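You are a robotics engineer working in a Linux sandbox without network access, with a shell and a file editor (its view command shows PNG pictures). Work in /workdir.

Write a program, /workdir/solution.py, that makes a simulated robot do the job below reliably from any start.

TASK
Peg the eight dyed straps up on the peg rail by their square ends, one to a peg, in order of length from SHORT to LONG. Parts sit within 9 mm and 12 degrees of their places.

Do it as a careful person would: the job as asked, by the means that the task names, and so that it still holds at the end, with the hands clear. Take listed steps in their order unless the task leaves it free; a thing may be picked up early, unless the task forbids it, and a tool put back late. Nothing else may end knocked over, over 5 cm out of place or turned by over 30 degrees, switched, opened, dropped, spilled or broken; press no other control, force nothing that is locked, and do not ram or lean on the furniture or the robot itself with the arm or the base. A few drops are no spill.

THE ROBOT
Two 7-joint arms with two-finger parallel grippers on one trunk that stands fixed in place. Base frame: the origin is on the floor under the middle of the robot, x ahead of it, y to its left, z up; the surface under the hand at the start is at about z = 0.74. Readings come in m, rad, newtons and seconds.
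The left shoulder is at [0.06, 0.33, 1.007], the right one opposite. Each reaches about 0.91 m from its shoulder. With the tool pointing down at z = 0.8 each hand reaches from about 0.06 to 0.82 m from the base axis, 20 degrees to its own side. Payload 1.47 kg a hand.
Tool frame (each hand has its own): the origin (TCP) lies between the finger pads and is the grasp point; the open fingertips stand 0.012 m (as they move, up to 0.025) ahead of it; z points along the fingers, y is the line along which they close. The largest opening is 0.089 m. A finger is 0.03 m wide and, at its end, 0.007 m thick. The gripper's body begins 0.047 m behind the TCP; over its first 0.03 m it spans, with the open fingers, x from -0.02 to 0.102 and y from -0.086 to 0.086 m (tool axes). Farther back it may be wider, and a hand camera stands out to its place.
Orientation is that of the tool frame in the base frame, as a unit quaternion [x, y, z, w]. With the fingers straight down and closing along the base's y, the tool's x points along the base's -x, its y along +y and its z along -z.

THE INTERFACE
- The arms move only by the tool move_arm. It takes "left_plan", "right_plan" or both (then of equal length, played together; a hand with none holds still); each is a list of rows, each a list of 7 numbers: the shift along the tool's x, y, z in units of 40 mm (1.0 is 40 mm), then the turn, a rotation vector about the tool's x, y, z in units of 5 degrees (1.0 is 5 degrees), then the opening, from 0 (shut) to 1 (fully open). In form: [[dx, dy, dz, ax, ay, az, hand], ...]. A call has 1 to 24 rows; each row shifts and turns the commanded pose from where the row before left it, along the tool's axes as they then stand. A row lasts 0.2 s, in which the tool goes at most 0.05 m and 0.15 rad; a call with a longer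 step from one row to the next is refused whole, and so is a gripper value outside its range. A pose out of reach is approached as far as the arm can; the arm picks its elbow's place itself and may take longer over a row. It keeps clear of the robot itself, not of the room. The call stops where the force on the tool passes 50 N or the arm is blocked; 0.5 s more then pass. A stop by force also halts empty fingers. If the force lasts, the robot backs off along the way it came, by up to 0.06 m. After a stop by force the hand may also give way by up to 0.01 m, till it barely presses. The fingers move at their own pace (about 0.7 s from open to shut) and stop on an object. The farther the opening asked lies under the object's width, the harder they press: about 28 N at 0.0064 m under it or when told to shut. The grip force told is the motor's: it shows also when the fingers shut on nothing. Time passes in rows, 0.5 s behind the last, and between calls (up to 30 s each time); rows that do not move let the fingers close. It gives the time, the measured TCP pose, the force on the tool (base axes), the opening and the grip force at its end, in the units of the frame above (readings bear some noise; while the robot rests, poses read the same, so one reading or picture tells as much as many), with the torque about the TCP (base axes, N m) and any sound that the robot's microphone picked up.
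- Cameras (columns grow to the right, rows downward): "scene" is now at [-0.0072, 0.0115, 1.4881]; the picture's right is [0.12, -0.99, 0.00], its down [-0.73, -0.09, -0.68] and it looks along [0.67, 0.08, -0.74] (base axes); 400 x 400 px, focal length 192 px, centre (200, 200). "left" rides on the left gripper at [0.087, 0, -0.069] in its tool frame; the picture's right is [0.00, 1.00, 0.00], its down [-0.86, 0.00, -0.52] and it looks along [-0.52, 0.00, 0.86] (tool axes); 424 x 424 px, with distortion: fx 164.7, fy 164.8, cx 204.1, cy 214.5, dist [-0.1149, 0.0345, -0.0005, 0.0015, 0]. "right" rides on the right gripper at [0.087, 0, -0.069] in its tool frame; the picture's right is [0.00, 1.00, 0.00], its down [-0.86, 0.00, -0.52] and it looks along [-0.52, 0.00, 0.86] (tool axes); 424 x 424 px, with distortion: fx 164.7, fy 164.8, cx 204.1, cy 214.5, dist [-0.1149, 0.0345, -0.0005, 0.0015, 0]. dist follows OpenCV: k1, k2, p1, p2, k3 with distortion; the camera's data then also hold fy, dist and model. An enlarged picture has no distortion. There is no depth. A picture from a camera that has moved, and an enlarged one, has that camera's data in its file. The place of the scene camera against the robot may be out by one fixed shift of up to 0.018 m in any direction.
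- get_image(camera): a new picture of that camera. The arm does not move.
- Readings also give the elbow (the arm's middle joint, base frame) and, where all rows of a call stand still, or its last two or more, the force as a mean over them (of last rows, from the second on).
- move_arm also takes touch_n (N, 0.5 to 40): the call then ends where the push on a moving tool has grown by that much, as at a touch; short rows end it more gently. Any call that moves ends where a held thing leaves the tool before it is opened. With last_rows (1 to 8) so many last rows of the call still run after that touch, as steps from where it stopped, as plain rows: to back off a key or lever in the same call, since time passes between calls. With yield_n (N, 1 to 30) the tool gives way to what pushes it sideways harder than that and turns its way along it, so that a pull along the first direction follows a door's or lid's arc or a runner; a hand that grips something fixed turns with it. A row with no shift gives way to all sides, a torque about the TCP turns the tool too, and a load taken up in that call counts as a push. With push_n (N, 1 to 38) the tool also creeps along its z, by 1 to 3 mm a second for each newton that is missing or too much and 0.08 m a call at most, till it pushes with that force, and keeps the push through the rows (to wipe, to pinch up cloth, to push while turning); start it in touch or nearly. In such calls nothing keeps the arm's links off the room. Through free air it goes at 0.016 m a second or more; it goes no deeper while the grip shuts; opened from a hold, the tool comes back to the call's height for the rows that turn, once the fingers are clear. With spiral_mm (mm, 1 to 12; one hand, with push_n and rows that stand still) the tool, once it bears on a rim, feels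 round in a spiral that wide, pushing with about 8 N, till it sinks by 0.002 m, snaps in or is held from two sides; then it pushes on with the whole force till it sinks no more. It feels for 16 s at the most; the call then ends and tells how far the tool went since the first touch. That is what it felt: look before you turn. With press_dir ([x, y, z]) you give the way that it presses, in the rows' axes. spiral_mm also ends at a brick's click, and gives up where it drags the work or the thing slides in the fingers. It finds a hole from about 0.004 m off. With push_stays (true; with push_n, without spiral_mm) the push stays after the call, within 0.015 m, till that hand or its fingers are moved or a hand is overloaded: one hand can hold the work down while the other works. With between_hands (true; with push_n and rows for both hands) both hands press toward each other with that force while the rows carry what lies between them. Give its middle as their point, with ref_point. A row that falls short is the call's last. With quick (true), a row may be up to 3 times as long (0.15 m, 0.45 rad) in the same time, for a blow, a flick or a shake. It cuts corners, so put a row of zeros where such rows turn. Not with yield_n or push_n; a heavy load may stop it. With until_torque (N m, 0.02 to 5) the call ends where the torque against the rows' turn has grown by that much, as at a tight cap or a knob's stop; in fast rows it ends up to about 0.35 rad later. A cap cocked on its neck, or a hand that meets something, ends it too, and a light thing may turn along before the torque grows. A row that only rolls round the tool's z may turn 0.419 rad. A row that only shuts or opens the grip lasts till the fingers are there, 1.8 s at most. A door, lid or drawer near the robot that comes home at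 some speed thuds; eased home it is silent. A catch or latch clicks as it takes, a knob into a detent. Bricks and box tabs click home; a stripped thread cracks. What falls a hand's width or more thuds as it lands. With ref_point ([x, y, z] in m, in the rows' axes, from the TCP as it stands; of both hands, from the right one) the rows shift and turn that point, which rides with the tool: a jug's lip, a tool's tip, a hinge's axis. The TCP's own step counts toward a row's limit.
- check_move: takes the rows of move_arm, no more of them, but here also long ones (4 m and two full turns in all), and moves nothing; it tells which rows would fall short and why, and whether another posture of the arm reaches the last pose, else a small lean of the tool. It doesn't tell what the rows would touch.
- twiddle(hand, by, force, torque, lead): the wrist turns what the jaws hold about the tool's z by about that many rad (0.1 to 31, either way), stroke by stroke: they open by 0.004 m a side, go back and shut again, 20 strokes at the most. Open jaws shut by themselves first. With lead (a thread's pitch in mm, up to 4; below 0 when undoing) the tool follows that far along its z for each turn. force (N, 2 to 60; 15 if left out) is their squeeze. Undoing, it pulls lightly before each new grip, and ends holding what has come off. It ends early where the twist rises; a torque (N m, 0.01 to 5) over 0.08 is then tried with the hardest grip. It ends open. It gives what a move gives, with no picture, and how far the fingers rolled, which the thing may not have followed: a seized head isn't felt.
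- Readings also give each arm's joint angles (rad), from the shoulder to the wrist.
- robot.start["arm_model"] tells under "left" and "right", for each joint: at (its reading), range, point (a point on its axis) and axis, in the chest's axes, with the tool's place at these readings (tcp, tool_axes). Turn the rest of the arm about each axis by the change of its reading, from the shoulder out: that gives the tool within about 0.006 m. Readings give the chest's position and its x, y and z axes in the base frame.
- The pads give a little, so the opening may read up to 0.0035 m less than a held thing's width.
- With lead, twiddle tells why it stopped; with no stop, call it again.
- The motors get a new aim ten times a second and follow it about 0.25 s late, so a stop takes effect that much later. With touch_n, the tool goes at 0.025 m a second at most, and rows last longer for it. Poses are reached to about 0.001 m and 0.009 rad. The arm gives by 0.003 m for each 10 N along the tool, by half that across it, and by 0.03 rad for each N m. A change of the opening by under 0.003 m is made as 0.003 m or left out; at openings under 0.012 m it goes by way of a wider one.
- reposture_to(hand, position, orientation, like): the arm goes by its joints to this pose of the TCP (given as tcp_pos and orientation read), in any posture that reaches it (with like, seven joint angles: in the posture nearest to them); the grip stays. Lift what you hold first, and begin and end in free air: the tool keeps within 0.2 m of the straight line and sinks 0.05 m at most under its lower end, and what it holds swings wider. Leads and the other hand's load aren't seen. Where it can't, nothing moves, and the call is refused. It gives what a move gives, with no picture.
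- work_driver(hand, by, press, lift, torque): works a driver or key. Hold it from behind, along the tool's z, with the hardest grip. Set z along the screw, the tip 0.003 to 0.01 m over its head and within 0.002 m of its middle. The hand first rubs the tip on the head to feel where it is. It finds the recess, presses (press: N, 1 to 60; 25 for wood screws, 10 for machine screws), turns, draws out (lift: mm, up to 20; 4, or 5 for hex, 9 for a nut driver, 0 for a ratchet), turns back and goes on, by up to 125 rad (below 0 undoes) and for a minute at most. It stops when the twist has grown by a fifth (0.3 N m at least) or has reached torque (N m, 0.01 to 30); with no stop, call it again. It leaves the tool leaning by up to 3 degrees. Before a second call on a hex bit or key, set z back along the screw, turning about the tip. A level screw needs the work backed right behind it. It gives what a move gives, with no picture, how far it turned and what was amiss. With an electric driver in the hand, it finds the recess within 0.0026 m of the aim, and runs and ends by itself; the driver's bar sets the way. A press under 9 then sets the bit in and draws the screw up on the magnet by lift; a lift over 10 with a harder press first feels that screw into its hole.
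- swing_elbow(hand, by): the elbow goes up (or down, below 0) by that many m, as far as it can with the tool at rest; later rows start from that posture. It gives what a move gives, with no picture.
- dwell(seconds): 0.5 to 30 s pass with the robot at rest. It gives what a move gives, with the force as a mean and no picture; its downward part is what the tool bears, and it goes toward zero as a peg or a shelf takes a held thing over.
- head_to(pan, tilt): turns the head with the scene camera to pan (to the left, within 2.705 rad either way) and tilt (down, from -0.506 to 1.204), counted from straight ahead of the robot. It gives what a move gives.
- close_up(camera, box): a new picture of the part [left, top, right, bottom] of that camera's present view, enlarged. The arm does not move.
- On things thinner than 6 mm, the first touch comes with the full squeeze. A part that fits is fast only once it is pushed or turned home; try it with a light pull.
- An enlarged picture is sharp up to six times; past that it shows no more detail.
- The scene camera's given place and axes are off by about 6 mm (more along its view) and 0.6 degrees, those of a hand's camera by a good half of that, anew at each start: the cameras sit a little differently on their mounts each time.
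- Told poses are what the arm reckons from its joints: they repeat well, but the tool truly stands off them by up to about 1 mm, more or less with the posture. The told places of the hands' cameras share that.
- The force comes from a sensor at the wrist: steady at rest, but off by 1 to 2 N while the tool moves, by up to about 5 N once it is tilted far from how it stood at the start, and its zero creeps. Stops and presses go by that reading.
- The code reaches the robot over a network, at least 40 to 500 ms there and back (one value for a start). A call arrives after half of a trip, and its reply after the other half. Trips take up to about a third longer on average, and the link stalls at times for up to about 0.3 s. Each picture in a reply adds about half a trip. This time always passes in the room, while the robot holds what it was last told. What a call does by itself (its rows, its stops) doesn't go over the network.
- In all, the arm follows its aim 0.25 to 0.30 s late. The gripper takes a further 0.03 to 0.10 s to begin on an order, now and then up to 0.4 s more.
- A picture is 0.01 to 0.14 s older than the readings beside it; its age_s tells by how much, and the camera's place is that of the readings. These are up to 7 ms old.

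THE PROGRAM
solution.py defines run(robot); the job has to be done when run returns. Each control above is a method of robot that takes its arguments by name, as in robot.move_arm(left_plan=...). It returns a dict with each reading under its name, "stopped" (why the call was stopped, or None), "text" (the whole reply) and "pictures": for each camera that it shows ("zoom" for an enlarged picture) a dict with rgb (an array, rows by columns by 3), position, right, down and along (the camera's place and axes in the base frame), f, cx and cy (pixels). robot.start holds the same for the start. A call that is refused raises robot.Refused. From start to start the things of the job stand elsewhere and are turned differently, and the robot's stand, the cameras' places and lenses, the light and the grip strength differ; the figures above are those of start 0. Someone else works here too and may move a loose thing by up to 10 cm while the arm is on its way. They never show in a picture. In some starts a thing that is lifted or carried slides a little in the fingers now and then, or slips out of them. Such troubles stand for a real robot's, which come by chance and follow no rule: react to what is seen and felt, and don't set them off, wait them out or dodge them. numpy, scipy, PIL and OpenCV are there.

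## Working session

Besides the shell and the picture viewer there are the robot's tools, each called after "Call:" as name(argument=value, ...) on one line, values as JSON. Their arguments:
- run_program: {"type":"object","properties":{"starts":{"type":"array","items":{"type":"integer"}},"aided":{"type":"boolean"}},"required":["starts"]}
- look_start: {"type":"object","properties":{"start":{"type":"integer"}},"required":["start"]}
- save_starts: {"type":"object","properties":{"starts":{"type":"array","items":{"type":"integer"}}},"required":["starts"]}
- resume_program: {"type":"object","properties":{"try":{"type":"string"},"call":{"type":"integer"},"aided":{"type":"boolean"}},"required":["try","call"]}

Start 0 reads:
time: 0.0
left_tcp_pos: [0.3496, 0.1757, 1.1839]
left_orientation: [0.001, 1.0, 0.001, -0.001]
left_contact_force: [0.0, 0.0, 0.0]
left_ft_torque: [0.0, 0.0, 0.0]
left_grip_width: 0.0888
left_finger_force: 0.1
left_joint angles: [1.07, -0.471, -0.386, 1.815, -0.175, 1.765, -2.454]
left_elbow: [0.034, 0.4179, 1.2899]
right_tcp_pos: [0.3801, -0.096, 1.1533]
right_orientation: [0.001, 1.0, 0.0, -0.001]
right_contact_force: [0.0, 0.0, 0.0]
right_ft_torque: [0.0, 0.0, 0.0]
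right_grip_width: 0.0888
right_finger_force: 0.0
right_joint angles: [0.819, -0.237, -0.155, 1.749, -0.035, 1.628, -2.475]
right_elbow: [0.053, -0.3489, 1.304]
chest position: [-0.0001, 0.0002, 1.0068]
chest axes: [[1.0, -0.0002, 0.0], [0.0002, 1.0, 0.0], [0.0, 0.0, 1.0]]
head pan, tilt: [0.122, 0.827]
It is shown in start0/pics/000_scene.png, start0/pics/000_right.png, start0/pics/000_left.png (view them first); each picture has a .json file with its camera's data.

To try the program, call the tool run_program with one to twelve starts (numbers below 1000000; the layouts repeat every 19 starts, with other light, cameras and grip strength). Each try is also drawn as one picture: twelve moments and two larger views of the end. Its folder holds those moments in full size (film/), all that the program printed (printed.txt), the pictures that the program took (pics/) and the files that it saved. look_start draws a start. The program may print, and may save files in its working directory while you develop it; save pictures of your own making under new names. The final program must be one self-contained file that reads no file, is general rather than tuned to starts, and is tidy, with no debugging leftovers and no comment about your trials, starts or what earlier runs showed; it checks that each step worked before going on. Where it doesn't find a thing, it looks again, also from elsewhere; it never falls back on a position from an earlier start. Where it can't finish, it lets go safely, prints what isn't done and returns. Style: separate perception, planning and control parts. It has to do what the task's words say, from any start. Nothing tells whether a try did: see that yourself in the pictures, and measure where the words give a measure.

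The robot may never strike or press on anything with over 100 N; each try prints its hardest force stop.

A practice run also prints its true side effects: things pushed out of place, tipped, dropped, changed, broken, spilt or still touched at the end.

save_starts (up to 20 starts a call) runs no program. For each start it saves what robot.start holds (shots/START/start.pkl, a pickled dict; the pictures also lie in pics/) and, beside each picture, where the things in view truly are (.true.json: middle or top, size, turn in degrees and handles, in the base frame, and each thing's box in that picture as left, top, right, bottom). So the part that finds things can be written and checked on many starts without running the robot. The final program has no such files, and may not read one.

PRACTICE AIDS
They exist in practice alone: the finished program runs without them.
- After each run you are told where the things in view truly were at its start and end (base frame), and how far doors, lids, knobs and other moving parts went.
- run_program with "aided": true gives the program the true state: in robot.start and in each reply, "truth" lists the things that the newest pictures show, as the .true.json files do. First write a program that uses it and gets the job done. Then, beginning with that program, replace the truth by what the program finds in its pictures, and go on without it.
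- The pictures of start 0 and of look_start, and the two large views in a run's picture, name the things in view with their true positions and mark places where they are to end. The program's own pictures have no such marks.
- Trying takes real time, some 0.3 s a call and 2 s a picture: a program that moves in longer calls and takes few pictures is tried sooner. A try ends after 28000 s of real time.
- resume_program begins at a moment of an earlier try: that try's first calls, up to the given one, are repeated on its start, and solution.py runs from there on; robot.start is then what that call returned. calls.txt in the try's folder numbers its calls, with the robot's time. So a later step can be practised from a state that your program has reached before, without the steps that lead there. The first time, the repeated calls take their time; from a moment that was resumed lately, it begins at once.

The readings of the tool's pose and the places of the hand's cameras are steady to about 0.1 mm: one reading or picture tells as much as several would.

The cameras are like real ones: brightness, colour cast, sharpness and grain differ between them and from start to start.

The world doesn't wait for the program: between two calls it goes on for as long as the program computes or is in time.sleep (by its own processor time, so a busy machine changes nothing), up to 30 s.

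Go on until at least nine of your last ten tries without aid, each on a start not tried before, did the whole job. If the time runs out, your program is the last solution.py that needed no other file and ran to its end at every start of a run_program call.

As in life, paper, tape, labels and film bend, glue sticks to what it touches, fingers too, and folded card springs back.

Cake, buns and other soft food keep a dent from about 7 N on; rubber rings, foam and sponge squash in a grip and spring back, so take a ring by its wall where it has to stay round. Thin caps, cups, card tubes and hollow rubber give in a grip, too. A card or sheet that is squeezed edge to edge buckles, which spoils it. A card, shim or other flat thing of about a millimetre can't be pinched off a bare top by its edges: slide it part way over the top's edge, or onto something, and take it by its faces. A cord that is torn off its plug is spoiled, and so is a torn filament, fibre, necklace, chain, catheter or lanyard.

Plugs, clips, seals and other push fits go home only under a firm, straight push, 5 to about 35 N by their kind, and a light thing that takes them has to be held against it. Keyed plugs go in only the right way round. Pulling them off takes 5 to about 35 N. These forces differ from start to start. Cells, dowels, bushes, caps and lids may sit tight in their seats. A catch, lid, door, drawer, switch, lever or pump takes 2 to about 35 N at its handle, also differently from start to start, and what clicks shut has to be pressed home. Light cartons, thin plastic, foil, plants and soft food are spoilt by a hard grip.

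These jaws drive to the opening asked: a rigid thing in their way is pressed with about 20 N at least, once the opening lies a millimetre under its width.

```bash
cd /workdir && ls -laR . | head -50 && cat start0/pics/*.json && nproc && python3 -c "import cv2, scipy, numpy; print(cv2.__version__, scipy.__version__, numpy.__version__)"
```

```text
.:
total 16
drwxr-xr-x  4 agent agent 4096 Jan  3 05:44 .
drwxr-xr-x 22 root  root  4096 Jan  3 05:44 ..
drwxr-xr-x  2 agent agent 4096 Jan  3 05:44 pics
drwxr-xr-x  3 agent agent 4096 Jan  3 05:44 start0

./pics:
total 8
drwxr-xr-x 2 agent agent 4096 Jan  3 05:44 .
drwxr-xr-x 4 agent agent 4096 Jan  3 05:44 ..

./start0:
total 12
drwxr-xr-x 3 agent agent 4096 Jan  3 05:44 .
drwxr-xr-x 4 agent agent 4096 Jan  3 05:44 ..
drwxr-xr-x 2 agent agent 4096 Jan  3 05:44 pics

./start0/pics:
total 836
drwxr-xr-x 2 agent agent   4096 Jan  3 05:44 .
drwxr-xr-x 3 agent agent   4096 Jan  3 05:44 ..
-rw-r--r-- 1 agent agent    274 Jan  1  1970 000_left.json
-rw-r--r-- 1 agent agent 281994 Jan  1  1970 000_left.png
-rw-r--r-- 1 agent agent    274 Jan  1  1970 000_right.json
-rw-r--r-- 1 agent agent 289484 Jan  1  1970 000_right.png
-rw-r--r-- 1 agent agent    198 Jan  1  1970 000_scene.json
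-rw-r--r-- 1 agent agent 260212 Jan  1  1970 000_scene.png
{"position": [0.2623, 0.1766, 1.2548], "right": [0.0013, 1.0, 0.0013], "down": [0.8564, -0.0018, 0.5163], "along": [0.5163, 0.0004, -0.8564], "f": 164.7, "cx": 204.1, "cy": 214.5, "fy": 164.8, "dist": [-0.1149, 0.0345, -0.0005, 0.0015, 0], "model": "radial", "age_s": 0.016}{"position": [0.2945, -0.0971, 1.2232], "right": [0.0024, 1.0, 0.0008], "down": [0.857, -0.0025, 0.5153], "along": [0.5153, -0.0006, -0.857], "f": 164.7, "cx": 204.1, "cy": 214.5, "fy": 164.8, "dist": [-0.1149, 0.0345, -0.0005, 0.0015, 0], "model": "radial", "age_s": 0.036}{"position": [-0.0072, 0.0115, 1.4881], "right": [0.1208, -0.9927, 0.0], "down": [-0.7311, -0.089, -0.6764], "along": [0.6715, 0.0817, -0.7365], "f": 191.9, "cx": 200.0, "cy": 200.0, "age_s": 0.034}2
4.12.0 1.16.1 2.3.5
```

View /workdir/start0/pics/000_scene.png

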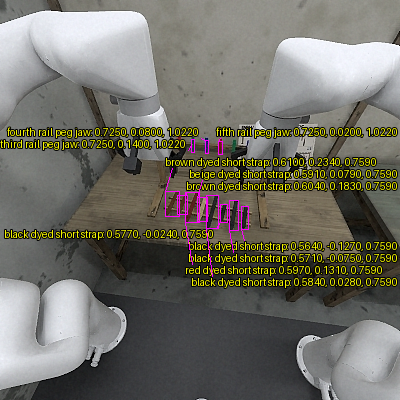

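View /workdir/start0/pics/000_right.png

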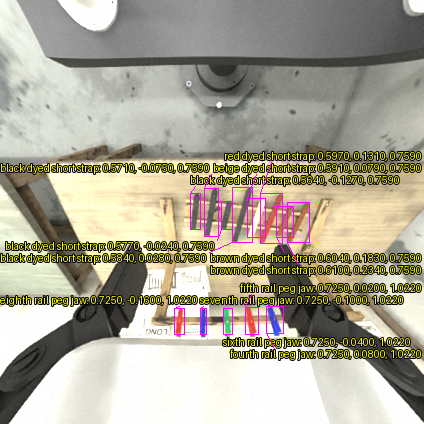

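View /workdir/start0/pics/000_left.png

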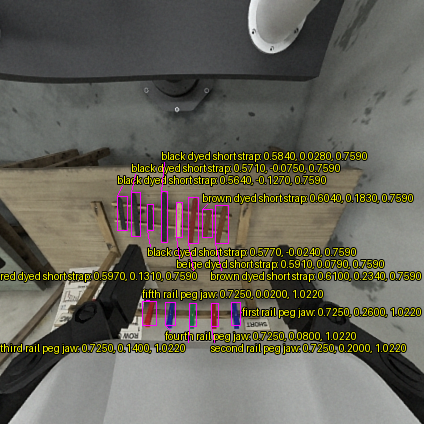

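Call:
save_starts(starts=[0,1,2,3,4,5,6,7,8,9,10,11,12,13,14,15,16,17,18])

```text
shots/0: start.pkl, pics/000_scene.true.json, pics/000_right.true.json, pics/000_left.true.json
shots/1: start.pkl, pics/000_scene.true.json, pics/000_right.true.json, pics/000_left.true.json
shots/2: start.pkl, pics/000_scene.true.json, pics/000_right.true.json, pics/000_left.true.json
shots/3: start.pkl, pics/000_scene.true.json, pics/000_right.true.json, pics/000_left.true.json
shots/4: start.pkl, pics/000_scene.true.json, pics/000_right.true.json, pics/000_left.true.json
shots/5: start.pkl, pics/000_scene.true.json, pics/000_right.true.json, pics/000_left.true.json
shots/6: start.pkl, pics/000_scene.true.json, pics/000_right.true.json, pics/000_left.true.json
shots/7: start.pkl, pics/000_scene.true.json, pics/000_right.true.json, pics/000_left.true.json
shots/8: start.pkl, pics/000_scene.true.json, pics/000_right.true.json, pics/000_left.true.json
shots/9: start.pkl, pics/000_scene.true.json, pics/000_right.true.json, pics/000_left.true.json
shots/10: start.pkl, pics/000_scene.true.json, pics/000_right.true.json, pics/000_left.true.json
shots/11: start.pkl, pics/000_scene.true.json, pics/000_right.true.json, pics/000_left.true.json
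shots/12: start.pkl, pics/000_scene.true.json, pics/000_right.true.json, pics/000_left.true.json
shots/13: start.pkl, pics/000_scene.true.json, pics/000_right.true.json, pics/000_left.true.json
shots/14: start.pkl, pics/000_scene.true.json, pics/000_right.true.json, pics/000_left.true.json
shots/15: start.pkl, pics/000_scene.true.json, pics/000_right.true.json, pics/000_left.true.json
shots/16: start.pkl, pics/000_scene.true.json, pics/000_right.true.json, pics/000_left.true.json
shots/17: start.pkl, pics/000_scene.true.json, pics/000_right.true.json, pics/000_left.true.json
shots/18: start.pkl, pics/000_scene.true.json, pics/000_right.true.json, pics/000_left.true.json
```

Call:
look_start(start=0)

```text
time: 0.0
left_tcp_pos: [0.3496, 0.1757, 1.1839]
left_orientation: [0.001, 1.0, 0.001, -0.001]
left_contact_force: [0.0, 0.0, 0.0]
left_ft_torque: [0.0, 0.0, 0.0]
left_grip_width: 0.0888
left_finger_force: 0.1
left_joint angles: [1.07, -0.471, -0.386, 1.815, -0.175, 1.765, -2.454]
left_elbow: [0.034, 0.4179, 1.2899]
right_tcp_pos: [0.3801, -0.096, 1.1533]
right_orientation: [0.001, 1.0, 0.0, -0.001]
right_contact_force: [0.0, 0.0, 0.0]
right_ft_torque: [0.0, 0.0, 0.0]
right_grip_width: 0.0888
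right_finger_force: 0.0
right_joint angles: [0.819, -0.237, -0.155, 1.749, -0.035, 1.628, -2.475]
right_elbow: [0.053, -0.3489, 1.304]
chest position: [-0.0001, 0.0002, 1.0068]
chest axes: [[1.0, -0.0002, 0.0], [0.0002, 1.0, 0.0], [0.0, 0.0, 1.0]]
head pan, tilt: [0.122, 0.827]
pictures: runs/002_start0/pics/000_scene.png, runs/002_start0/pics/000_right.png, runs/002_start0/pics/000_left.png
```

```bash
cd /workdir && cat shots/0/pics/000_left.true.json; echo; cat shots/0/pics/000_right.true.json; echo; python3 -c "
import pickle
d=pickle.load(open('shots/0/start.pkl','rb'))
for k,v in d.items():
    if k=='pictures':
        for c,p in v.items(): print(c,{a:(b if a!='rgb' else b.shape) for a,b in p.items()})
    else: print(k,repr(v))
"
```

```text
{"time_s": 0.0, "things": [{"name": "black dyed short strap", "centre": [0.577, -0.024, 0.759], "size": [0.019, 0.11, 0.003], "yaw": -97.0, "tilt": 0, "foot_top_z": [0.758, 0.761], "box": [147, 204, 153, 230]}, {"name": "brown dyed short strap", "centre": [0.604, 0.183, 0.759], "size": [0.019, 0.125, 0.003], "yaw": -97.0, "tilt": 0, "foot_top_z": [0.758, 0.761], "box": [202, 209, 212, 237]}, {"name": "black dyed short strap", "centre": [0.564, -0.127, 0.759], "size": [0.019, 0.14, 0.003], "yaw": -97.0, "tilt": 0, "foot_top_z": [0.758, 0.761], "box": [117, 196, 127, 230]}, {"name": "beige dyed short strap", "centre": [0.591, 0.079, 0.759], "size": [0.019, 0.155, 0.003], "yaw": -97.0, "tilt": 0, "foot_top_z": [0.758, 0.761], "box": [176, 202, 182, 237]}, {"name": "brown dyed short strap", "centre": [0.61, 0.234, 0.759], "size": [0.019, 0.17, 0.003], "yaw": -97.0, "tilt": 0, "foot_top_z": [0.758, 0.761], "box": [215, 205, 228, 243]}, {"name": "black dyed short strap", "centre": [0.571, -0.075, 0.759], "size": [0.019, 0.185, 0.003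], "yaw": -97.0, "tilt": 0, "foot_top_z": [0.758, 0.761], "box": [131, 192, 140, 236]}, {"name": "red dyed short strap", "centre": [0.597, 0.131, 0.759], "size": [0.019, 0.2, 0.003], "yaw": -97.0, "tilt": 0, "foot_top_z": [0.758, 0.761], "box": [188, 197, 198, 243]}, {"name": "black dyed short strap", "centre": [0.584, 0.028, 0.759], "size": [0.019, 0.215, 0.003], "yaw": -97.0, "tilt": 0, "foot_top_z": [0.758, 0.761], "box": [161, 191, 167, 242]}, {"name": "seventh rail peg jaw", "centre": [0.725, -0.1, 1.022], "moves": "turns", "axis": [0.0, 1.0, 0.0], "pivot": [0.73, -0.1, 1.025], "now": -0.0, "shut_open": [0.0, 27.0]}, {"name": "sixth rail peg jaw", "centre": [0.725, -0.04, 1.022], "moves": "turns", "axis": [0.0, 1.0, 0.0], "pivot": [0.73, -0.04, 1.025], "now": -0.0, "shut_open": [0.0, 27.0]}, {"name": "eighth rail peg jaw", "centre": [0.725, -0.16, 1.022], "moves": "turns", "axis": [0.0, 1.0, 0.0], "pivot": [0.73, -0.16, 1.025], "now": -0.0, "shut_open": [0.0, 27.0]}, {"name": "fifth rail peg jaw", "centre": [0.725, 0.02, 1.022], "moves": "turns", "axis": [0.0, 1.0, 0.0], "pivot": [0.73, 0.02, 1.025], "now": -0.0, "shut_open": [0.0, 27.0], "box": [142, 301, 156, 325]}, {"name": "fourth rail peg jaw", "centre": [0.725, 0.08, 1.022], "moves": "turns", "axis": [0.0, 1.0, 0.0], "pivot": [0.73, 0.08, 1.025], "now": -0.0, "shut_open": [0.0, 27.0], "box": [165, 302, 175, 325]}, {"name": "second rail peg jaw", "centre": [0.725, 0.2, 1.022], "moves": "turns", "axis": [0.0, 1.0, 0.0], "pivot": [0.73, 0.2, 1.025], "now": -0.0, "shut_open": [0.0, 27.0], "box": [211, 303, 218, 326]}, {"name": "third rail peg jaw", "centre": [0.725, 0.14, 1.022], "moves": "turns", "axis": [0.0, 1.0, 0.0], "pivot": [0.73, 0.14, 1.025], "now": -0.0, "shut_open": [0.0, 27.0], "box": [189, 303, 196, 326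]}, {"name": "first rail peg jaw", "centre": [0.725, 0.26, 1.022], "moves": "turns", "axis": [0.0, 1.0, 0.0], "pivot": [0.73, 0.26, 1.025], "now": -0.0, "shut_open": [0.0, 27.0], "box": [231, 302, 240, 325]}]}
{"time_s": 0.0, "things": [{"name": "black dyed short strap", "centre": [0.577, -0.024, 0.759], "size": [0.019, 0.11, 0.003], "yaw": -97.0, "tilt": 0, "foot_top_z": [0.758, 0.761], "box": [221, 201, 232, 229]}, {"name": "brown dyed short strap", "centre": [0.604, 0.183, 0.759], "size": [0.019, 0.125, 0.003], "yaw": -97.0, "tilt": 0, "foot_top_z": [0.758, 0.761], "box": [276, 206, 293, 237]}, {"name": "black dyed short strap", "centre": [0.564, -0.127, 0.759], "size": [0.019, 0.14, 0.003], "yaw": -97.0, "tilt": 0, "foot_top_z": [0.758, 0.761], "box": [190, 193, 200, 229]}, {"name": "beige dyed short strap", "centre": [0.591, 0.079, 0.759], "size": [0.019, 0.155, 0.003], "yaw": -97.0, "tilt": 0, "foot_top_z": [0.758, 0.761], "box": [247, 198, 265, 237]}, {"name": "brown dyed short strap", "centre": [0.61, 0.234, 0.759], "size": [0.019, 0.17, 0.003], "yaw": -97.0, "tilt": 0, "foot_top_z": [0.758, 0.761], "box": [287, 202, 309, 242]}, {"name": "black dyed short strap", "centre": [0.571, -0.075, 0.759], "size": [0.019, 0.185, 0.003], "yaw": -97.0, "tilt": 0, "foot_top_z": [0.758, 0.761], "box": [204, 188, 218, 236]}, {"name": "red dyed short strap", "centre": [0.597, 0.131, 0.759], "size": [0.019, 0.2, 0.003], "yaw": -97.0, "tilt": 0, "foot_top_z": [0.758, 0.761], "box": [260, 193, 282, 243]}, {"name": "black dyed short strap", "centre": [0.584, 0.028, 0.759], "size": [0.019, 0.215, 0.003], "yaw": -97.0, "tilt": 0, "foot_top_z": [0.758, 0.761], "box": [232, 187, 252, 242]}, {"name": "seventh rail peg jaw", "centre": [0.725, -0.1, 1.022], "moves": "turns", "axis": [0.0,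 1.0, 0.0], "pivot": [0.73, -0.1, 1.025], "now": -0.0, "shut_open": [0.0, 27.0], "box": [200, 308, 206, 334]}, {"name": "sixth rail peg jaw", "centre": [0.725, -0.04, 1.022], "moves": "turns", "axis": [0.0, 1.0, 0.0], "pivot": [0.73, -0.04, 1.025], "now": -0.0, "shut_open": [0.0, 27.0], "box": [223, 308, 232, 334]}, {"name": "eighth rail peg jaw", "centre": [0.725, -0.16, 1.022], "moves": "turns", "axis": [0.0, 1.0, 0.0], "pivot": [0.73, -0.16, 1.025], "now": -0.0, "shut_open": [0.0, 27.0], "box": [174, 308, 184, 334]}, {"name": "fifth rail peg jaw", "centre": [0.725, 0.02, 1.022], "moves": "turns", "axis": [0.0, 1.0, 0.0], "pivot": [0.73, 0.02, 1.025], "now": -0.0, "shut_open": [0.0, 27.0], "box": [245, 307, 258, 334]}, {"name": "fourth rail peg jaw", "centre": [0.725, 0.08, 1.022], "moves": "turns", "axis": [0.0, 1.0, 0.0], "pivot": [0.73, 0.08, 1.025], "now": -0.0, "shut_open": [0.0, 27.0], "box": [266, 306, 283, 333]}, {"name": "second rail peg jaw", "centre": [0.725, 0.2, 1.022], "moves": "turns", "axis": [0.0, 1.0, 0.0], "pivot": [0.73, 0.2, 1.025], "now": -0.0, "shut_open": [0.0, 27.0]}, {"name": "third rail peg jaw", "centre": [0.725, 0.14, 1.022], "moves": "turns", "axis": [0.0, 1.0, 0.0], "pivot": [0.73, 0.14, 1.025], "now": -0.0, "shut_open": [0.0, 27.0]}, {"name": "first rail peg jaw", "centre": [0.725, 0.26, 1.022], "moves": "turns", "axis": [0.0, 1.0, 0.0], "pivot": [0.73, 0.26, 1.025], "now": -0.0, "shut_open": [0.0, 27.0]}]}
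stopped None
text 'time: 0.0\nleft_tcp_pos: [0.3496, 0.1757, 1.1839]\nleft_orientation: [0.001, 1.0, 0.001, -0.001]\nleft_contact_force: [0.0, 0.0, 0.0]\nleft_ft_torque: [0.0, 0.0, 0.0]\nleft_grip_width: 0.0888\nleft_finger_force: 0.1\nleft_joint angles: [1.07, -0.471, -0.386, 1.815, -0.175, 1.765, -2.454]\nleft_elbow: [0.034, 0.4179, 1.2899]\nright_tcp_pos: [0.3801, -0.096, 1.1533]\nright_orientation: [0.001, 1.0, 0.0, -0.001]\nright_contact_force: [0.0, 0.0, 0.0]\nright_ft_torque: [0.0, 0.0, 0.0]\nright_grip_width: 0.0888\nright_finger_force: 0.0\nright_joint angles: [0.819, -0.237, -0.155, 1.749, -0.035, 1.628, -2.475]\nright_elbow: [0.053, -0.3489, 1.304]\nchest position: [-0.0001, 0.0002, 1.0068]\nchest axes: [[1.0, -0.0002, 0.0], [0.0002, 1.0, 0.0], [0.0, 0.0, 1.0]]\nhead pan, tilt: [0.122, 0.827]'
time 0.0
left_tcp_pos [0.3496, 0.1757, 1.1839]
left_orientation [0.001, 1.0, 0.001, -0.001]
left_contact_force [0.0, 0.0, 0.0]
left_ft_torque [0.0, 0.0, 0.0]
left_grip_width 0.0888
left_finger_force 0.1
left_joint angles [1.07, -0.471, -0.386, 1.815, -0.175, 1.765, -2.454]
left_elbow [0.034, 0.4179, 1.2899]
right_tcp_pos [0.3801, -0.096, 1.1533]
right_orientation [0.001, 1.0, 0.0, -0.001]
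right_contact_force [0.0, 0.0, 0.0]
right_ft_torque [0.0, 0.0, 0.0]
right_grip_width 0.0888
right_finger_force 0.0
right_joint angles [0.819, -0.237, -0.155, 1.749, -0.035, 1.628, -2.475]
right_elbow [0.053, -0.3489, 1.304]
chest position [-0.0001, 0.0002, 1.0068]
chest axes [[1.0, -0.0002, 0.0], [0.0002, 1.0, 0.0], [0.0, 0.0, 1.0]]
head pan, tilt [0.122, 0.827]
scene {'position': array([-0.0072,  0.0115,  1.4881]), 'right': array([ 0.1208, -0.9927,  0.    ]), 'down': array([-0.7311, -0.089 , -0.6764]), 'along': array([ 0.6715,  0.0817, -0.7365]), 'f': 191.9, 'cx': 200.0, 'cy': 200.0, 'age_s': 0.034, 'rgb': (400, 400, 3)}
right {'position': array([ 0.2945, -0.0971,  1.2232]), 'right': array([2.4e-03, 1.0e+00, 8.0e-04]), 'down': array([ 0.857 , -0.0025,  0.5153]), 'along': array([ 5.153e-01, -6.000e-04, -8.570e-01]), 'f': 164.7, 'cx': 204.1, 'cy': 214.5, 'fy': 164.8, 'dist': array([-0.1149,  0.0345, -0.0005,  0.0015,  0.    ]), 'model': 'radial', 'age_s': 0.036, 'rgb': (424, 424, 3)}
left {'position': array([0.2623, 0.1766, 1.2548]), 'right': array([0.0013, 1.    , 0.0013]), 'down': array([ 0.8564, -0.0018,  0.5163]), 'along': array([ 5.163e-01,  4.000e-04, -8.564e-01]), 'f': 164.7, 'cx': 204.1, 'cy': 214.5, 'fy': 164.8, 'dist': array([-0.1149,  0.0345, -0.0005,  0.0015,  0.    ]), 'model': 'radial', 'age_s': 0.016, 'rgb': (424, 424, 3)}
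arm_model {'left': {'at': [1.07006, -0.47054, -0.38589, 1.81532, -0.17488, 1.76505, -2.45393], 'range': [[-3.05433, 3.05433], [-2.02458, 2.05949], [-3.05433, 3.05433], [-0.05236, 3.15905], [-3.05433, 3.05433], [-1.65806, 3.10669], [-3.05433, 3.05433]], 'point': [[0.06, 0.33, 0.0], [0.06, 0.33, 0.0], [-0.0038, 0.4465, 0.2611], [0.0344, 0.418, 0.2832], [0.2911, 0.2241, 0.4238], [0.2911, 0.2241, 0.4238], [0.3497, 0.1758, 0.3267]], 'axis': [[0.0, 0.0, -1.0], [0.8772, 0.4801, 0.0], [0.2177, -0.3978, -0.8913], [0.6517, 0.7391, -0.1707], [-0.7577, 0.6238, -0.1918], [0.6356, 0.772, 0.0001], [0.0009, -0.0009, 1.0]], 'slides': [False, False, False, False, False, False, False], 'tcp': [0.3496, 0.176, 0.1769], 'tool_axes': [[-1.0, 0.001, 0.0009], [0.001, 1.0, 0.0009], [-0.0009, 0.0009, -1.0]]}, 'right': {'at': [0.81856, -0.23719, -0.15568, 1.74952, -0.03473, 1.62804, -2.47418], 'range': [[-3.05433, 3.05433], [-2.02458, 2.05949], [-3.05433, 3.05433], [-0.05236, 3.15905], [-3.05433, 3.05433], [-1.65806, 3.10669], [-3.05433, 3.05433]], 'point': [[0.06, -0.33, 0.0], [0.06, -0.33, 0.0], [0.0129, -0.3803, 0.2848], [0.0533, -0.349, 0.297], [0.3208, -0.1429, 0.3934], [0.3208, -0.1429, 0.3934], [0.3804, -0.096, 0.2962]], 'axis': [[0.0, 0.0, 1.0], [-0.7301, 0.6833, 0.0], [-0.1606, -0.1716, 0.972], [-0.6182, 0.7851, 0.0365], [0.7857, 0.6161, 0.0556], [-0.6171, 0.7869, 0.0017], [-0.0024, 0.0004, -1.0]], 'slides': [False, False, False, False, False, False, False], 'tcp': [0.38, -0.0959, 0.1464], 'tool_axes': [[-1.0, 0.0023, 0.0024], [0.0023, 1.0, 0.0004], [-0.0024, 0.0004, -1.0]]}}
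```

```bash
cd /workdir && mkdir -p dev && cat > dev/truth.py <<'E'
import json,glob,pickle,sys
def truth(s):
    T={}
    for f in glob.glob(f'/workdir/shots/{s}/pics/*.true.json'):
        for t in json.load(open(f))['things']:
            T[(t['name'],tuple(t.get('centre',t.get('top',[]))))]=t
    return list(T.values())
if __name__=='__main__':
  for s in range(19):
    T=truth(s)
    d=pickle.load(open(f'/workdir/shots/{s}/start.pkl','rb'))
    print('==',s,d['left_tcp_pos'],d['right_tcp_pos'],d['chest position'],d['head pan, tilt'])
    for t in sorted([t for t in T if 'strap' in t['name']],key=lambda t:-t['centre'][1]): print('  ',t['name'][:8],t['centre'],t['size'],t['yaw'],t['foot_top_z'])
    P=sorted([t for t in T if 'peg' in t['name']],key=lambda t:-t['centre'][1])
    for t in (P[0],P[-1]): print('  ',len(P),t['name'],t['centre'],t['pivot'],t['axis'],t['shut_open'])
    for t in T:
        if 'peg' not in t['name'] and 'strap' not in t['name']: print('  OTHER',t)
E
python3 dev/truth.py
python3 -c "
from PIL import Image
W=Image.new('RGB',(2000,1600))
for s in range(19):
    W.paste(Image.open(f'shots/{s}/pics/000_scene.png'),((s%5)*400,(s//5)*400))
W.save('pics/all_scene.png')
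"
```

```text
== 0 [0.3496, 0.1757, 1.1839] [0.3801, -0.096, 1.1533] [-0.0001, 0.0002, 1.0068] [0.122, 0.827]
   brown dy [0.61, 0.234, 0.759] [0.019, 0.17, 0.003] -97.0 [0.758, 0.761]
   brown dy [0.604, 0.183, 0.759] [0.019, 0.125, 0.003] -97.0 [0.758, 0.761]
   red dyed [0.597, 0.131, 0.759] [0.019, 0.2, 0.003] -97.0 [0.758, 0.761]
   beige dy [0.591, 0.079, 0.759] [0.019, 0.155, 0.003] -97.0 [0.758, 0.761]
   black dy [0.584, 0.028, 0.759] [0.019, 0.215, 0.003] -97.0 [0.758, 0.761]
   black dy [0.577, -0.024, 0.759] [0.019, 0.11, 0.003] -97.0 [0.758, 0.761]
   black dy [0.571, -0.075, 0.759] [0.019, 0.185, 0.003] -97.0 [0.758, 0.761]
   black dy [0.564, -0.127, 0.759] [0.019, 0.14, 0.003] -97.0 [0.758, 0.761]
   8 first rail peg jaw [0.725, 0.26, 1.022] [0.73, 0.26, 1.025] [0.0, 1.0, 0.0] [0.0, 27.0]
   8 eighth rail peg jaw [0.725, -0.16, 1.022] [0.73, -0.16, 1.025] [0.0, 1.0, 0.0] [0.0, 27.0]
== 1 [0.4584, 0.0614, 1.2251] [0.3352, -0.2018, 1.2114] [0.0001, 0.0, 1.007] [-0.22, 0.881]
   brown dy [0.481, 0.074, 0.759] [0.019, 0.17, 0.003] -79.0 [0.758, 0.761]
   brown dy [0.491, 0.023, 0.759] [0.019, 0.125, 0.003] -79.0 [0.758, 0.761]
   red dyed [0.501, -0.029, 0.759] [0.019, 0.2, 0.003] -79.0 [0.758, 0.761]
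   beige dy [0.511, -0.08, 0.759] [0.019, 0.155, 0.003] -79.0 [0.758, 0.761]
   black dy [0.52, -0.131, 0.759] [0.019, 0.215, 0.003] -79.0 [0.758, 0.761]
   black dy [0.53, -0.182, 0.759] [0.019, 0.11, 0.003] -79.0 [0.758, 0.761]
   black dy [0.54, -0.233, 0.759] [0.019, 0.185, 0.003] -79.0 [0.758, 0.761]
   black dy [0.55, -0.284, 0.759] [0.019, 0.14, 0.003] -79.0 [0.758, 0.761]
   8 first rail peg jaw [0.675, 0.11, 1.022] [0.68, 0.11, 1.025] [0.0, 1.0, 0.0] [0.0, 27.0]
   8 eighth rail peg jaw [0.675, -0.31, 1.022] [0.68, -0.31, 1.025] [0.0, 1.0, 0.0] [0.0, 27.0]
== 2 [0.3321, 0.2074, 1.1616] [0.3792, -0.0944, 1.2178] [-0.0001, -0.0001, 1.0071] [0.182, 0.813]
   brown dy [0.613, 0.234, 0.759] [0.019, 0.17, 0.003] -103.0 [0.758, 0.761]
   brown dy [0.601, 0.183, 0.759] [0.019, 0.125, 0.003] -103.0 [0.758, 0.761]
   red dyed [0.59, 0.133, 0.759] [0.019, 0.2, 0.003] -103.0 [0.758, 0.761]
   beige dy [0.579, 0.082, 0.759] [0.019, 0.155, 0.003] -103.0 [0.758, 0.761]
   black dy [0.567, 0.031, 0.759] [0.019, 0.215, 0.003] -103.0 [0.758, 0.761]
   black dy [0.556, -0.02, 0.759] [0.019, 0.11, 0.003] -103.0 [0.758, 0.761]
   black dy [0.545, -0.07, 0.759] [0.019, 0.185, 0.003] -103.0 [0.758, 0.761]
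   black dy [0.533, -0.121, 0.759] [0.019, 0.14, 0.003] -103.0 [0.758, 0.761]
   8 first rail peg jaw [0.725, 0.26, 1.022] [0.73, 0.26, 1.025] [0.0, 1.0, 0.0] [0.0, 27.0]
   8 eighth rail peg jaw [0.725, -0.16, 1.022] [0.73, -0.16, 1.025] [0.0, 1.0, 0.0] [0.0, 27.0]
== 3 [0.3639, 0.1433, 1.1705] [0.3639, -0.1454, 1.1634] [0.0, 0.0, 1.0069] [0.072, 0.819]
   brown dy [0.619, 0.196, 0.759] [0.019, 0.17, 0.003] -88.0 [0.758, 0.761]
   brown dy [0.621, 0.144, 0.759] [0.019, 0.125, 0.003] -88.0 [0.758, 0.761]
   red dyed [0.623, 0.092, 0.759] [0.019, 0.2, 0.003] -88.0 [0.758, 0.761]
   beige dy [0.625, 0.04, 0.759] [0.019, 0.155, 0.003] -88.0 [0.758, 0.761]
   black dy [0.627, -0.012, 0.759] [0.019, 0.215, 0.003] -88.0 [0.758, 0.761]
   black dy [0.629, -0.064, 0.759] [0.019, 0.11, 0.003] -88.0 [0.758, 0.761]
   black dy [0.631, -0.116, 0.759] [0.019, 0.185, 0.003] -88.0 [0.758, 0.761]
   black dy [0.634, -0.168, 0.759] [0.019, 0.14, 0.003] -88.0 [0.758, 0.761]
   8 first rail peg jaw [0.675, 0.21, 1.022] [0.68, 0.21, 1.025] [0.0, 1.0, 0.0] [0.0, 27.0]
   8 eighth rail peg jaw [0.675, -0.21, 1.022] [0.68, -0.21, 1.025] [0.0, 1.0, 0.0] [0.0, 27.0]
== 4 [0.3689, 0.1299, 1.2088] [0.3506, -0.1741, 1.2079] [-0.0001, -0.0, 1.007] [-0.105, 0.902]
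   brown dy [0.506, 0.136, 0.759] [0.019, 0.17, 0.003] -88.0 [0.758, 0.761]
   brown dy [0.508, 0.084, 0.759] [0.019, 0.125, 0.003] -88.0 [0.758, 0.761]
   red dyed [0.509, 0.032, 0.759] [0.019, 0.2, 0.003] -88.0 [0.758, 0.761]
   beige dy [0.511, -0.02, 0.759] [0.019, 0.155, 0.003] -88.0 [0.758, 0.761]
   black dy [0.513, -0.072, 0.759] [0.019, 0.215, 0.003] -88.0 [0.758, 0.761]
   black dy [0.515, -0.124, 0.759] [0.019, 0.11, 0.003] -88.0 [0.758, 0.761]
   black dy [0.516, -0.176, 0.759] [0.019, 0.185, 0.003] -88.0 [0.758, 0.761]
   black dy [0.518, -0.227, 0.759] [0.019, 0.14, 0.003] -88.0 [0.758, 0.761]
   7 first rail peg jaw [0.575, 0.16, 1.022] [0.58, 0.16, 1.025] [0.0, 1.0, 0.0] [0.0, 27.0]
   7 eighth rail peg jaw [0.575, -0.26, 1.022] [0.58, -0.26, 1.025] [0.0, 1.0, 0.0] [0.0, 27.0]
== 5 [0.3304, 0.2105, 1.2243] [0.3583, -0.1589, 1.2009] [0.0001, 0.0, 1.0069] [0.051, 0.82]
   brown dy [0.607, 0.223, 0.759] [0.019, 0.17, 0.003] -90.0 [0.758, 0.761]
   brown dy [0.607, 0.171, 0.759] [0.019, 0.125, 0.003] -90.0 [0.758, 0.761]
   red dyed [0.607, 0.119, 0.759] [0.019, 0.2, 0.003] -90.0 [0.758, 0.761]
   beige dy [0.606, 0.067, 0.759] [0.019, 0.155, 0.003] -90.0 [0.758, 0.761]
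   black dy [0.606, 0.015, 0.759] [0.019, 0.215, 0.003] -90.0 [0.758, 0.761]
   black dy [0.606, -0.037, 0.759] [0.019, 0.11, 0.003] -90.0 [0.758, 0.761]
   black dy [0.605, -0.089, 0.759] [0.019, 0.185, 0.003] -90.0 [0.758, 0.761]
   black dy [0.605, -0.141, 0.759] [0.019, 0.14, 0.003] -90.0 [0.758, 0.761]
   7 first rail peg jaw [0.725, 0.26, 1.022] [0.73, 0.26, 1.025] [0.0, 1.0, 0.0] [0.0, 27.0]
   7 eighth rail peg jaw [0.725, -0.16, 1.022] [0.73, -0.16, 1.025] [0.0, 1.0, 0.0] [0.0, 27.0]
== 6 [0.329, 0.2124, 1.1541] [0.3802, -0.0932, 1.1458] [0.0, 0.0001, 1.007] [0.105, 0.922]
   brown dy [0.481, 0.225, 0.759] [0.019, 0.17, 0.003] -101.0 [0.758, 0.761]
   brown dy [0.471, 0.174, 0.759] [0.019, 0.125, 0.003] -101.0 [0.758, 0.761]
   red dyed [0.461, 0.123, 0.759] [0.019, 0.2, 0.003] -101.0 [0.758, 0.761]
   beige dy [0.451, 0.072, 0.759] [0.019, 0.155, 0.003] -101.0 [0.758, 0.761]
   black dy [0.441, 0.021, 0.759] [0.019, 0.215, 0.003] -101.0 [0.758, 0.761]
   black dy [0.431, -0.03, 0.759] [0.019, 0.11, 0.003] -101.0 [0.758, 0.761]
   black dy [0.42, -0.081, 0.759] [0.019, 0.185, 0.003] -101.0 [0.758, 0.761]
   black dy [0.41, -0.132, 0.759] [0.019, 0.14, 0.003] -101.0 [0.758, 0.761]
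   8 first rail peg jaw [0.625, 0.26, 1.022] [0.63, 0.26, 1.025] [0.0, 1.0, 0.0] [0.0, 27.0]
   8 eighth rail peg jaw [0.625, -0.16, 1.022] [0.63, -0.16, 1.025] [0.0, 1.0, 0.0] [0.0, 27.0]
== 7 [0.3661, 0.1391, 1.1496] [0.3558, -0.1626, 1.1589] [-0.0, 0.0, 1.0071] [0.072, 0.864]
   brown dy [0.582, 0.19, 0.759] [0.019, 0.17, 0.003] -100.0 [0.758, 0.761]
   brown dy [0.573, 0.139, 0.759] [0.019, 0.125, 0.003] -100.0 [0.758, 0.761]
   red dyed [0.564, 0.088, 0.759] [0.019, 0.2, 0.003] -100.0 [0.758, 0.761]
   beige dy [0.554, 0.037, 0.759] [0.019, 0.155, 0.003] -100.0 [0.758, 0.761]
   black dy [0.545, -0.014, 0.759] [0.019, 0.215, 0.003] -100.0 [0.758, 0.761]
   black dy [0.536, -0.065, 0.759] [0.019, 0.11, 0.003] -100.0 [0.758, 0.761]
   black dy [0.527, -0.117, 0.759] [0.019, 0.185, 0.003] -100.0 [0.758, 0.761]
   black dy [0.517, -0.168, 0.759] [0.019, 0.14, 0.003] -100.0 [0.758, 0.761]
   8 first rail peg jaw [0.675, 0.21, 1.022] [0.68, 0.21, 1.025] [0.0, 1.0, 0.0] [0.0, 27.0]
   8 eighth rail peg jaw [0.675, -0.21, 1.022] [0.68, -0.21, 1.025] [0.0, 1.0, 0.0] [0.0, 27.0]
== 8 [0.334, 0.2038, 1.138] [0.3735, -0.1172, 1.1368] [0.0002, -0.0002, 1.0069] [-0.04, 0.846]
   brown dy [0.589, 0.226, 0.759] [0.019, 0.17, 0.003] -86.0 [0.758, 0.761]
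   brown dy [0.593, 0.174, 0.759] [0.019, 0.125, 0.003] -86.0 [0.758, 0.761]
   red dyed [0.597, 0.122, 0.759] [0.019, 0.2, 0.003] -86.0 [0.758, 0.761]
   beige dy [0.6, 0.07, 0.759] [0.019, 0.155, 0.003] -86.0 [0.758, 0.761]
   black dy [0.604, 0.019, 0.759] [0.019, 0.215, 0.003] -86.0 [0.758, 0.761]
   black dy [0.608, -0.033, 0.759] [0.019, 0.11, 0.003] -86.0 [0.758, 0.761]
   black dy [0.611, -0.085, 0.759] [0.019, 0.185, 0.003] -86.0 [0.758, 0.761]
   black dy [0.615, -0.137, 0.759] [0.019, 0.14, 0.003] -86.0 [0.758, 0.761]
   8 first rail peg jaw [0.725, 0.26, 1.022] [0.73, 0.26, 1.025] [0.0, 1.0, 0.0] [0.0, 27.0]
   8 eighth rail peg jaw [0.725, -0.16, 1.022] [0.73, -0.16, 1.025] [0.0, 1.0, 0.0] [0.0, 27.0]
== 9 [0.329, 0.2116, 1.2221] [0.3783, -0.1017, 1.1575] [0.0001, -0.0001, 1.007] [0.056, 0.859]
   brown dy [0.502, 0.231, 0.759] [0.019, 0.17, 0.003] -86.0 [0.758, 0.761]
   brown dy [0.506, 0.179, 0.759] [0.019, 0.125, 0.003] -86.0 [0.758, 0.761]
   red dyed [0.51, 0.127, 0.759] [0.019, 0.2, 0.003] -86.0 [0.758, 0.761]
   beige dy [0.514, 0.075, 0.759] [0.019, 0.155, 0.003] -86.0 [0.758, 0.761]
   black dy [0.519, 0.023, 0.759] [0.019, 0.215, 0.003] -86.0 [0.758, 0.761]
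   black dy [0.523, -0.028, 0.759] [0.019, 0.11, 0.003] -86.0 [0.758, 0.761]
   black dy [0.527, -0.08, 0.759] [0.019, 0.185, 0.003] -86.0 [0.758, 0.761]
   black dy [0.531, -0.132, 0.759] [0.019, 0.14, 0.003] -86.0 [0.758, 0.761]
   8 first rail peg jaw [0.675, 0.26, 1.022] [0.68, 0.26, 1.025] [0.0, 1.0, 0.0] [0.0, 27.0]
   8 eighth rail peg jaw [0.675, -0.16, 1.022] [0.68, -0.16, 1.025] [0.0, 1.0, 0.0] [0.0, 27.0]
== 10 [0.3292, 0.2116, 1.1718] [0.3819, -0.0846, 1.2126] [0.0001, -0.0001, 1.007] [0.133, 0.922]
   brown dy [0.5, 0.241, 0.759] [0.019, 0.17, 0.003] -98.0 [0.758, 0.761]
   brown dy [0.493, 0.19, 0.759] [0.019, 0.125, 0.003] -98.0 [0.758, 0.761]
   red dyed [0.485, 0.139, 0.759] [0.019, 0.2, 0.003] -98.0 [0.758, 0.761]
   beige dy [0.477, 0.087, 0.759] [0.019, 0.155, 0.003] -98.0 [0.758, 0.761]
   black dy [0.47, 0.036, 0.759] [0.019, 0.215, 0.003] -98.0 [0.758, 0.761]
   black dy [0.462, -0.016, 0.759] [0.019, 0.11, 0.003] -98.0 [0.758, 0.761]
   black dy [0.455, -0.067, 0.759] [0.019, 0.185, 0.003] -98.0 [0.758, 0.761]
   black dy [0.447, -0.119, 0.759] [0.019, 0.14, 0.003] -98.0 [0.758, 0.761]
   8 first rail peg jaw [0.575, 0.26, 1.022] [0.58, 0.26, 1.025] [0.0, 1.0, 0.0] [0.0, 27.0]
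   8 eighth rail peg jaw [0.575, -0.16, 1.022] [0.58, -0.16, 1.025] [0.0, 1.0, 0.0] [0.0, 27.0]
== 11 [0.3437, 0.188, 1.1478] [0.3741, -0.1158, 1.1921] [0.0, -0.0001, 1.0073] [-0.005, 0.801]
   brown dy [0.617, 0.236, 0.759] [0.019, 0.17, 0.003] -97.0 [0.758, 0.761]
   brown dy [0.611, 0.184, 0.759] [0.019, 0.125, 0.003] -97.0 [0.758, 0.761]
   red dyed [0.604, 0.133, 0.759] [0.019, 0.2, 0.003] -97.0 [0.758, 0.761]
   beige dy [0.598, 0.081, 0.759] [0.019, 0.155, 0.003] -97.0 [0.758, 0.761]
   black dy [0.592, 0.029, 0.759] [0.019, 0.215, 0.003] -97.0 [0.758, 0.761]
   black dy [0.586, -0.022, 0.759] [0.019, 0.11, 0.003] -97.0 [0.758, 0.761]
   black dy [0.58, -0.074, 0.759] [0.019, 0.185, 0.003] -97.0 [0.758, 0.761]
   black dy [0.574, -0.126, 0.759] [0.019, 0.14, 0.003] -97.0 [0.758, 0.761]
   4 second rail peg jaw [0.775, 0.2, 1.022] [0.78, 0.2, 1.025] [0.0, 1.0, 0.0] [0.0, 27.0]
   4 eighth rail peg jaw [0.775, -0.16, 1.022] [0.78, -0.16, 1.025] [0.0, 1.0, 0.0] [0.0, 27.0]
== 12 [0.3585, 0.1575, 1.2155] [0.3684, -0.1335, 1.1556] [-0.0001, -0.0, 1.0071] [0.155, 0.871]
   brown dy [0.495, 0.23, 0.759] [0.019, 0.17, 0.003] -87.0 [0.758, 0.761]
   brown dy [0.497, 0.178, 0.759] [0.019, 0.125, 0.003] -87.0 [0.758, 0.761]
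   red dyed [0.5, 0.126, 0.759] [0.019, 0.2, 0.003] -87.0 [0.758, 0.761]
   beige dy [0.502, 0.074, 0.759] [0.019, 0.155, 0.003] -87.0 [0.758, 0.761]
   black dy [0.504, 0.022, 0.759] [0.019, 0.215, 0.003] -87.0 [0.758, 0.761]
   black dy [0.507, -0.03, 0.759] [0.019, 0.11, 0.003] -87.0 [0.758, 0.761]
   black dy [0.509, -0.082, 0.759] [0.019, 0.185, 0.003] -87.0 [0.758, 0.761]
   black dy [0.511, -0.134, 0.759] [0.019, 0.14, 0.003] -87.0 [0.758, 0.761]
   8 first rail peg jaw [0.675, 0.26, 1.022] [0.68, 0.26, 1.025] [0.0, 1.0, 0.0] [0.0, 27.0]
   8 eighth rail peg jaw [0.675, -0.16, 1.022] [0.68, -0.16, 1.025] [0.0, 1.0, 0.0] [0.0, 27.0]
== 13 [0.3574, 0.1594, 1.2385] [0.3667, -0.139, 1.1869] [-0.0, -0.0, 1.0069] [0.035, 0.801]
   brown dy [0.63, 0.24, 0.759] [0.019, 0.17, 0.003] -92.0 [0.758, 0.761]
   brown dy [0.628, 0.188, 0.759] [0.019, 0.125, 0.003] -92.0 [0.758, 0.761]
   red dyed [0.626, 0.136, 0.759] [0.019, 0.2, 0.003] -92.0 [0.758, 0.761]
   beige dy [0.625, 0.084, 0.759] [0.019, 0.155, 0.003] -92.0 [0.758, 0.761]
   black dy [0.623, 0.032, 0.759] [0.019, 0.215, 0.003] -92.0 [0.758, 0.761]
   black dy [0.622, -0.02, 0.759] [0.019, 0.11, 0.003] -92.0 [0.758, 0.761]
   black dy [0.62, -0.072, 0.759] [0.019, 0.185, 0.003] -92.0 [0.758, 0.761]
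   black dy [0.619, -0.124, 0.759] [0.019, 0.14, 0.003] -92.0 [0.758, 0.761]
   8 first rail peg jaw [0.725, 0.26, 1.022] [0.73, 0.26, 1.025] [0.0, 1.0, 0.0] [0.0, 27.0]
   8 eighth rail peg jaw [0.725, -0.16, 1.022] [0.73, -0.16, 1.025] [0.0, 1.0, 0.0] [0.0, 27.0]
== 14 [0.3556, 0.1646, 1.1586] [0.3596, -0.1526, 1.2358] [0.0, 0.0001, 1.007] [-0.049, 0.784]
   brown dy [0.637, 0.176, 0.759] [0.019, 0.17, 0.003] -96.0 [0.758, 0.761]
   brown dy [0.631, 0.124, 0.759] [0.019, 0.125, 0.003] -96.0 [0.758, 0.761]
   red dyed [0.626, 0.073, 0.759] [0.019, 0.2, 0.003] -96.0 [0.758, 0.761]
   beige dy [0.62, 0.021, 0.759] [0.019, 0.155, 0.003] -96.0 [0.758, 0.761]
   black dy [0.614, -0.031, 0.759] [0.019, 0.215, 0.003] -96.0 [0.758, 0.761]
   black dy [0.609, -0.082, 0.759] [0.019, 0.11, 0.003] -96.0 [0.758, 0.761]
   black dy [0.603, -0.134, 0.759] [0.019, 0.185, 0.003] -96.0 [0.758, 0.761]
   black dy [0.597, -0.186, 0.759] [0.019, 0.14, 0.003] -96.0 [0.758, 0.761]
   3 first rail peg jaw [0.775, 0.21, 1.022] [0.78, 0.21, 1.025] [0.0, 1.0, 0.0] [0.0, 27.0]
   3 third rail peg jaw [0.775, 0.09, 1.022] [0.78, 0.09, 1.025] [0.0, 1.0, 0.0] [0.0, 27.0]
== 15 [0.3515, 0.1724, 1.1878] [0.3594, -0.1554, 1.1586] [-0.0, 0.0, 1.0071] [0.023, 0.813]
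   brown dy [0.602, 0.23, 0.759] [0.019, 0.17, 0.003] -99.0 [0.758, 0.761]
   brown dy [0.593, 0.179, 0.759] [0.019, 0.125, 0.003] -99.0 [0.758, 0.761]
   red dyed [0.585, 0.128, 0.759] [0.019, 0.2, 0.003] -99.0 [0.758, 0.761]
   beige dy [0.576, 0.077, 0.759] [0.019, 0.155, 0.003] -99.0 [0.758, 0.761]
   black dy [0.568, 0.025, 0.759] [0.019, 0.215, 0.003] -99.0 [0.758, 0.761]
   black dy [0.559, -0.026, 0.759] [0.019, 0.11, 0.003] -99.0 [0.758, 0.761]
   black dy [0.551, -0.077, 0.759] [0.019, 0.185, 0.003] -99.0 [0.758, 0.761]
   black dy [0.542, -0.129, 0.759] [0.019, 0.14, 0.003] -99.0 [0.758, 0.761]
   2 seventh rail peg jaw [0.775, -0.1, 1.022] [0.78, -0.1, 1.025] [0.0, 1.0, 0.0] [0.0, 27.0]
   2 eighth rail peg jaw [0.775, -0.16, 1.022] [0.78, -0.16, 1.025] [0.0, 1.0, 0.0] [0.0, 27.0]
== 16 [0.3444, 0.1864, 1.1722] [0.372, -0.124, 1.1852] [0.0, 0.0001, 1.0069] [0.12, 0.918]
   brown dy [0.477, 0.188, 0.759] [0.019, 0.17, 0.003] -89.0 [0.758, 0.761]
   brown dy [0.478, 0.136, 0.759] [0.019, 0.125, 0.003] -89.0 [0.758, 0.761]
   red dyed [0.479, 0.084, 0.759] [0.019, 0.2, 0.003] -89.0 [0.758, 0.761]
   beige dy [0.48, 0.032, 0.759] [0.019, 0.155, 0.003] -89.0 [0.758, 0.761]
   black dy [0.481, -0.02, 0.759] [0.019, 0.215, 0.003] -89.0 [0.758, 0.761]
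   black dy [0.482, -0.072, 0.759] [0.019, 0.11, 0.003] -89.0 [0.758, 0.761]
   black dy [0.483, -0.124, 0.759] [0.019, 0.185, 0.003] -89.0 [0.758, 0.761]
   black dy [0.484, -0.176, 0.759] [0.019, 0.14, 0.003] -89.0 [0.758, 0.761]
   8 first rail peg jaw [0.625, 0.21, 1.022] [0.63, 0.21, 1.025] [0.0, 1.0, 0.0] [0.0, 27.0]
   8 eighth rail peg jaw [0.625, -0.21, 1.022] [0.63, -0.21, 1.025] [0.0, 1.0, 0.0] [0.0, 27.0]
== 17 [0.3523, 0.1708, 1.13] [0.36, -0.1535, 1.1357] [0.0001, -0.0001, 1.0072] [-0.089, 0.878]
   brown dy [0.526, 0.17, 0.759] [0.019, 0.17, 0.003] -74.0 [0.758, 0.761]
   brown dy [0.54, 0.12, 0.759] [0.019, 0.125, 0.003] -74.0 [0.758, 0.761]
   red dyed [0.554, 0.07, 0.759] [0.019, 0.2, 0.003] -74.0 [0.758, 0.761]
   beige dy [0.568, 0.02, 0.759] [0.019, 0.155, 0.003] -74.0 [0.758, 0.761]
   black dy [0.583, -0.03, 0.759] [0.019, 0.215, 0.003] -74.0 [0.758, 0.761]
   black dy [0.597, -0.08, 0.759] [0.019, 0.11, 0.003] -74.0 [0.758, 0.761]
   black dy [0.611, -0.13, 0.759] [0.019, 0.185, 0.003] -74.0 [0.758, 0.761]
   black dy [0.626, -0.18, 0.759] [0.019, 0.14, 0.003] -74.0 [0.758, 0.761]
   8 first rail peg jaw [0.675, 0.21, 1.022] [0.68, 0.21, 1.025] [0.0, 1.0, 0.0] [0.0, 27.0]
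   8 eighth rail peg jaw [0.675, -0.21, 1.022] [0.68, -0.21, 1.025] [0.0, 1.0, 0.0] [0.0, 27.0]
== 18 [0.3731, 0.1198, 1.1321] [0.3326, -0.2068, 1.1566] [0.0, 0.0002, 1.007] [-0.03, 0.974]
   brown dy [0.382, 0.134, 0.759] [0.019, 0.17, 0.003] -95.0 [0.758, 0.761]
   brown dy [0.378, 0.083, 0.759] [0.019, 0.125, 0.003] -95.0 [0.758, 0.761]
   red dyed [0.373, 0.031, 0.759] [0.019, 0.2, 0.003] -95.0 [0.758, 0.761]
   beige dy [0.368, -0.021, 0.759] [0.019, 0.155, 0.003] -95.0 [0.758, 0.761]
   black dy [0.363, -0.073, 0.759] [0.019, 0.215, 0.003] -95.0 [0.758, 0.761]
   black dy [0.358, -0.125, 0.759] [0.019, 0.11, 0.003] -95.0 [0.758, 0.761]
   black dy [0.353, -0.176, 0.759] [0.019, 0.185, 0.003] -95.0 [0.758, 0.761]
   black dy [0.348, -0.228, 0.759] [0.019, 0.14, 0.003] -95.0 [0.758, 0.761]
   8 first rail peg jaw [0.575, 0.16, 1.022] [0.58, 0.16, 1.025] [0.0, 1.0, 0.0] [0.0, 27.0]
   8 eighth rail peg jaw [0.575, -0.26, 1.022] [0.58, -0.26, 1.025] [0.0, 1.0, 0.0] [0.0, 27.0]
```

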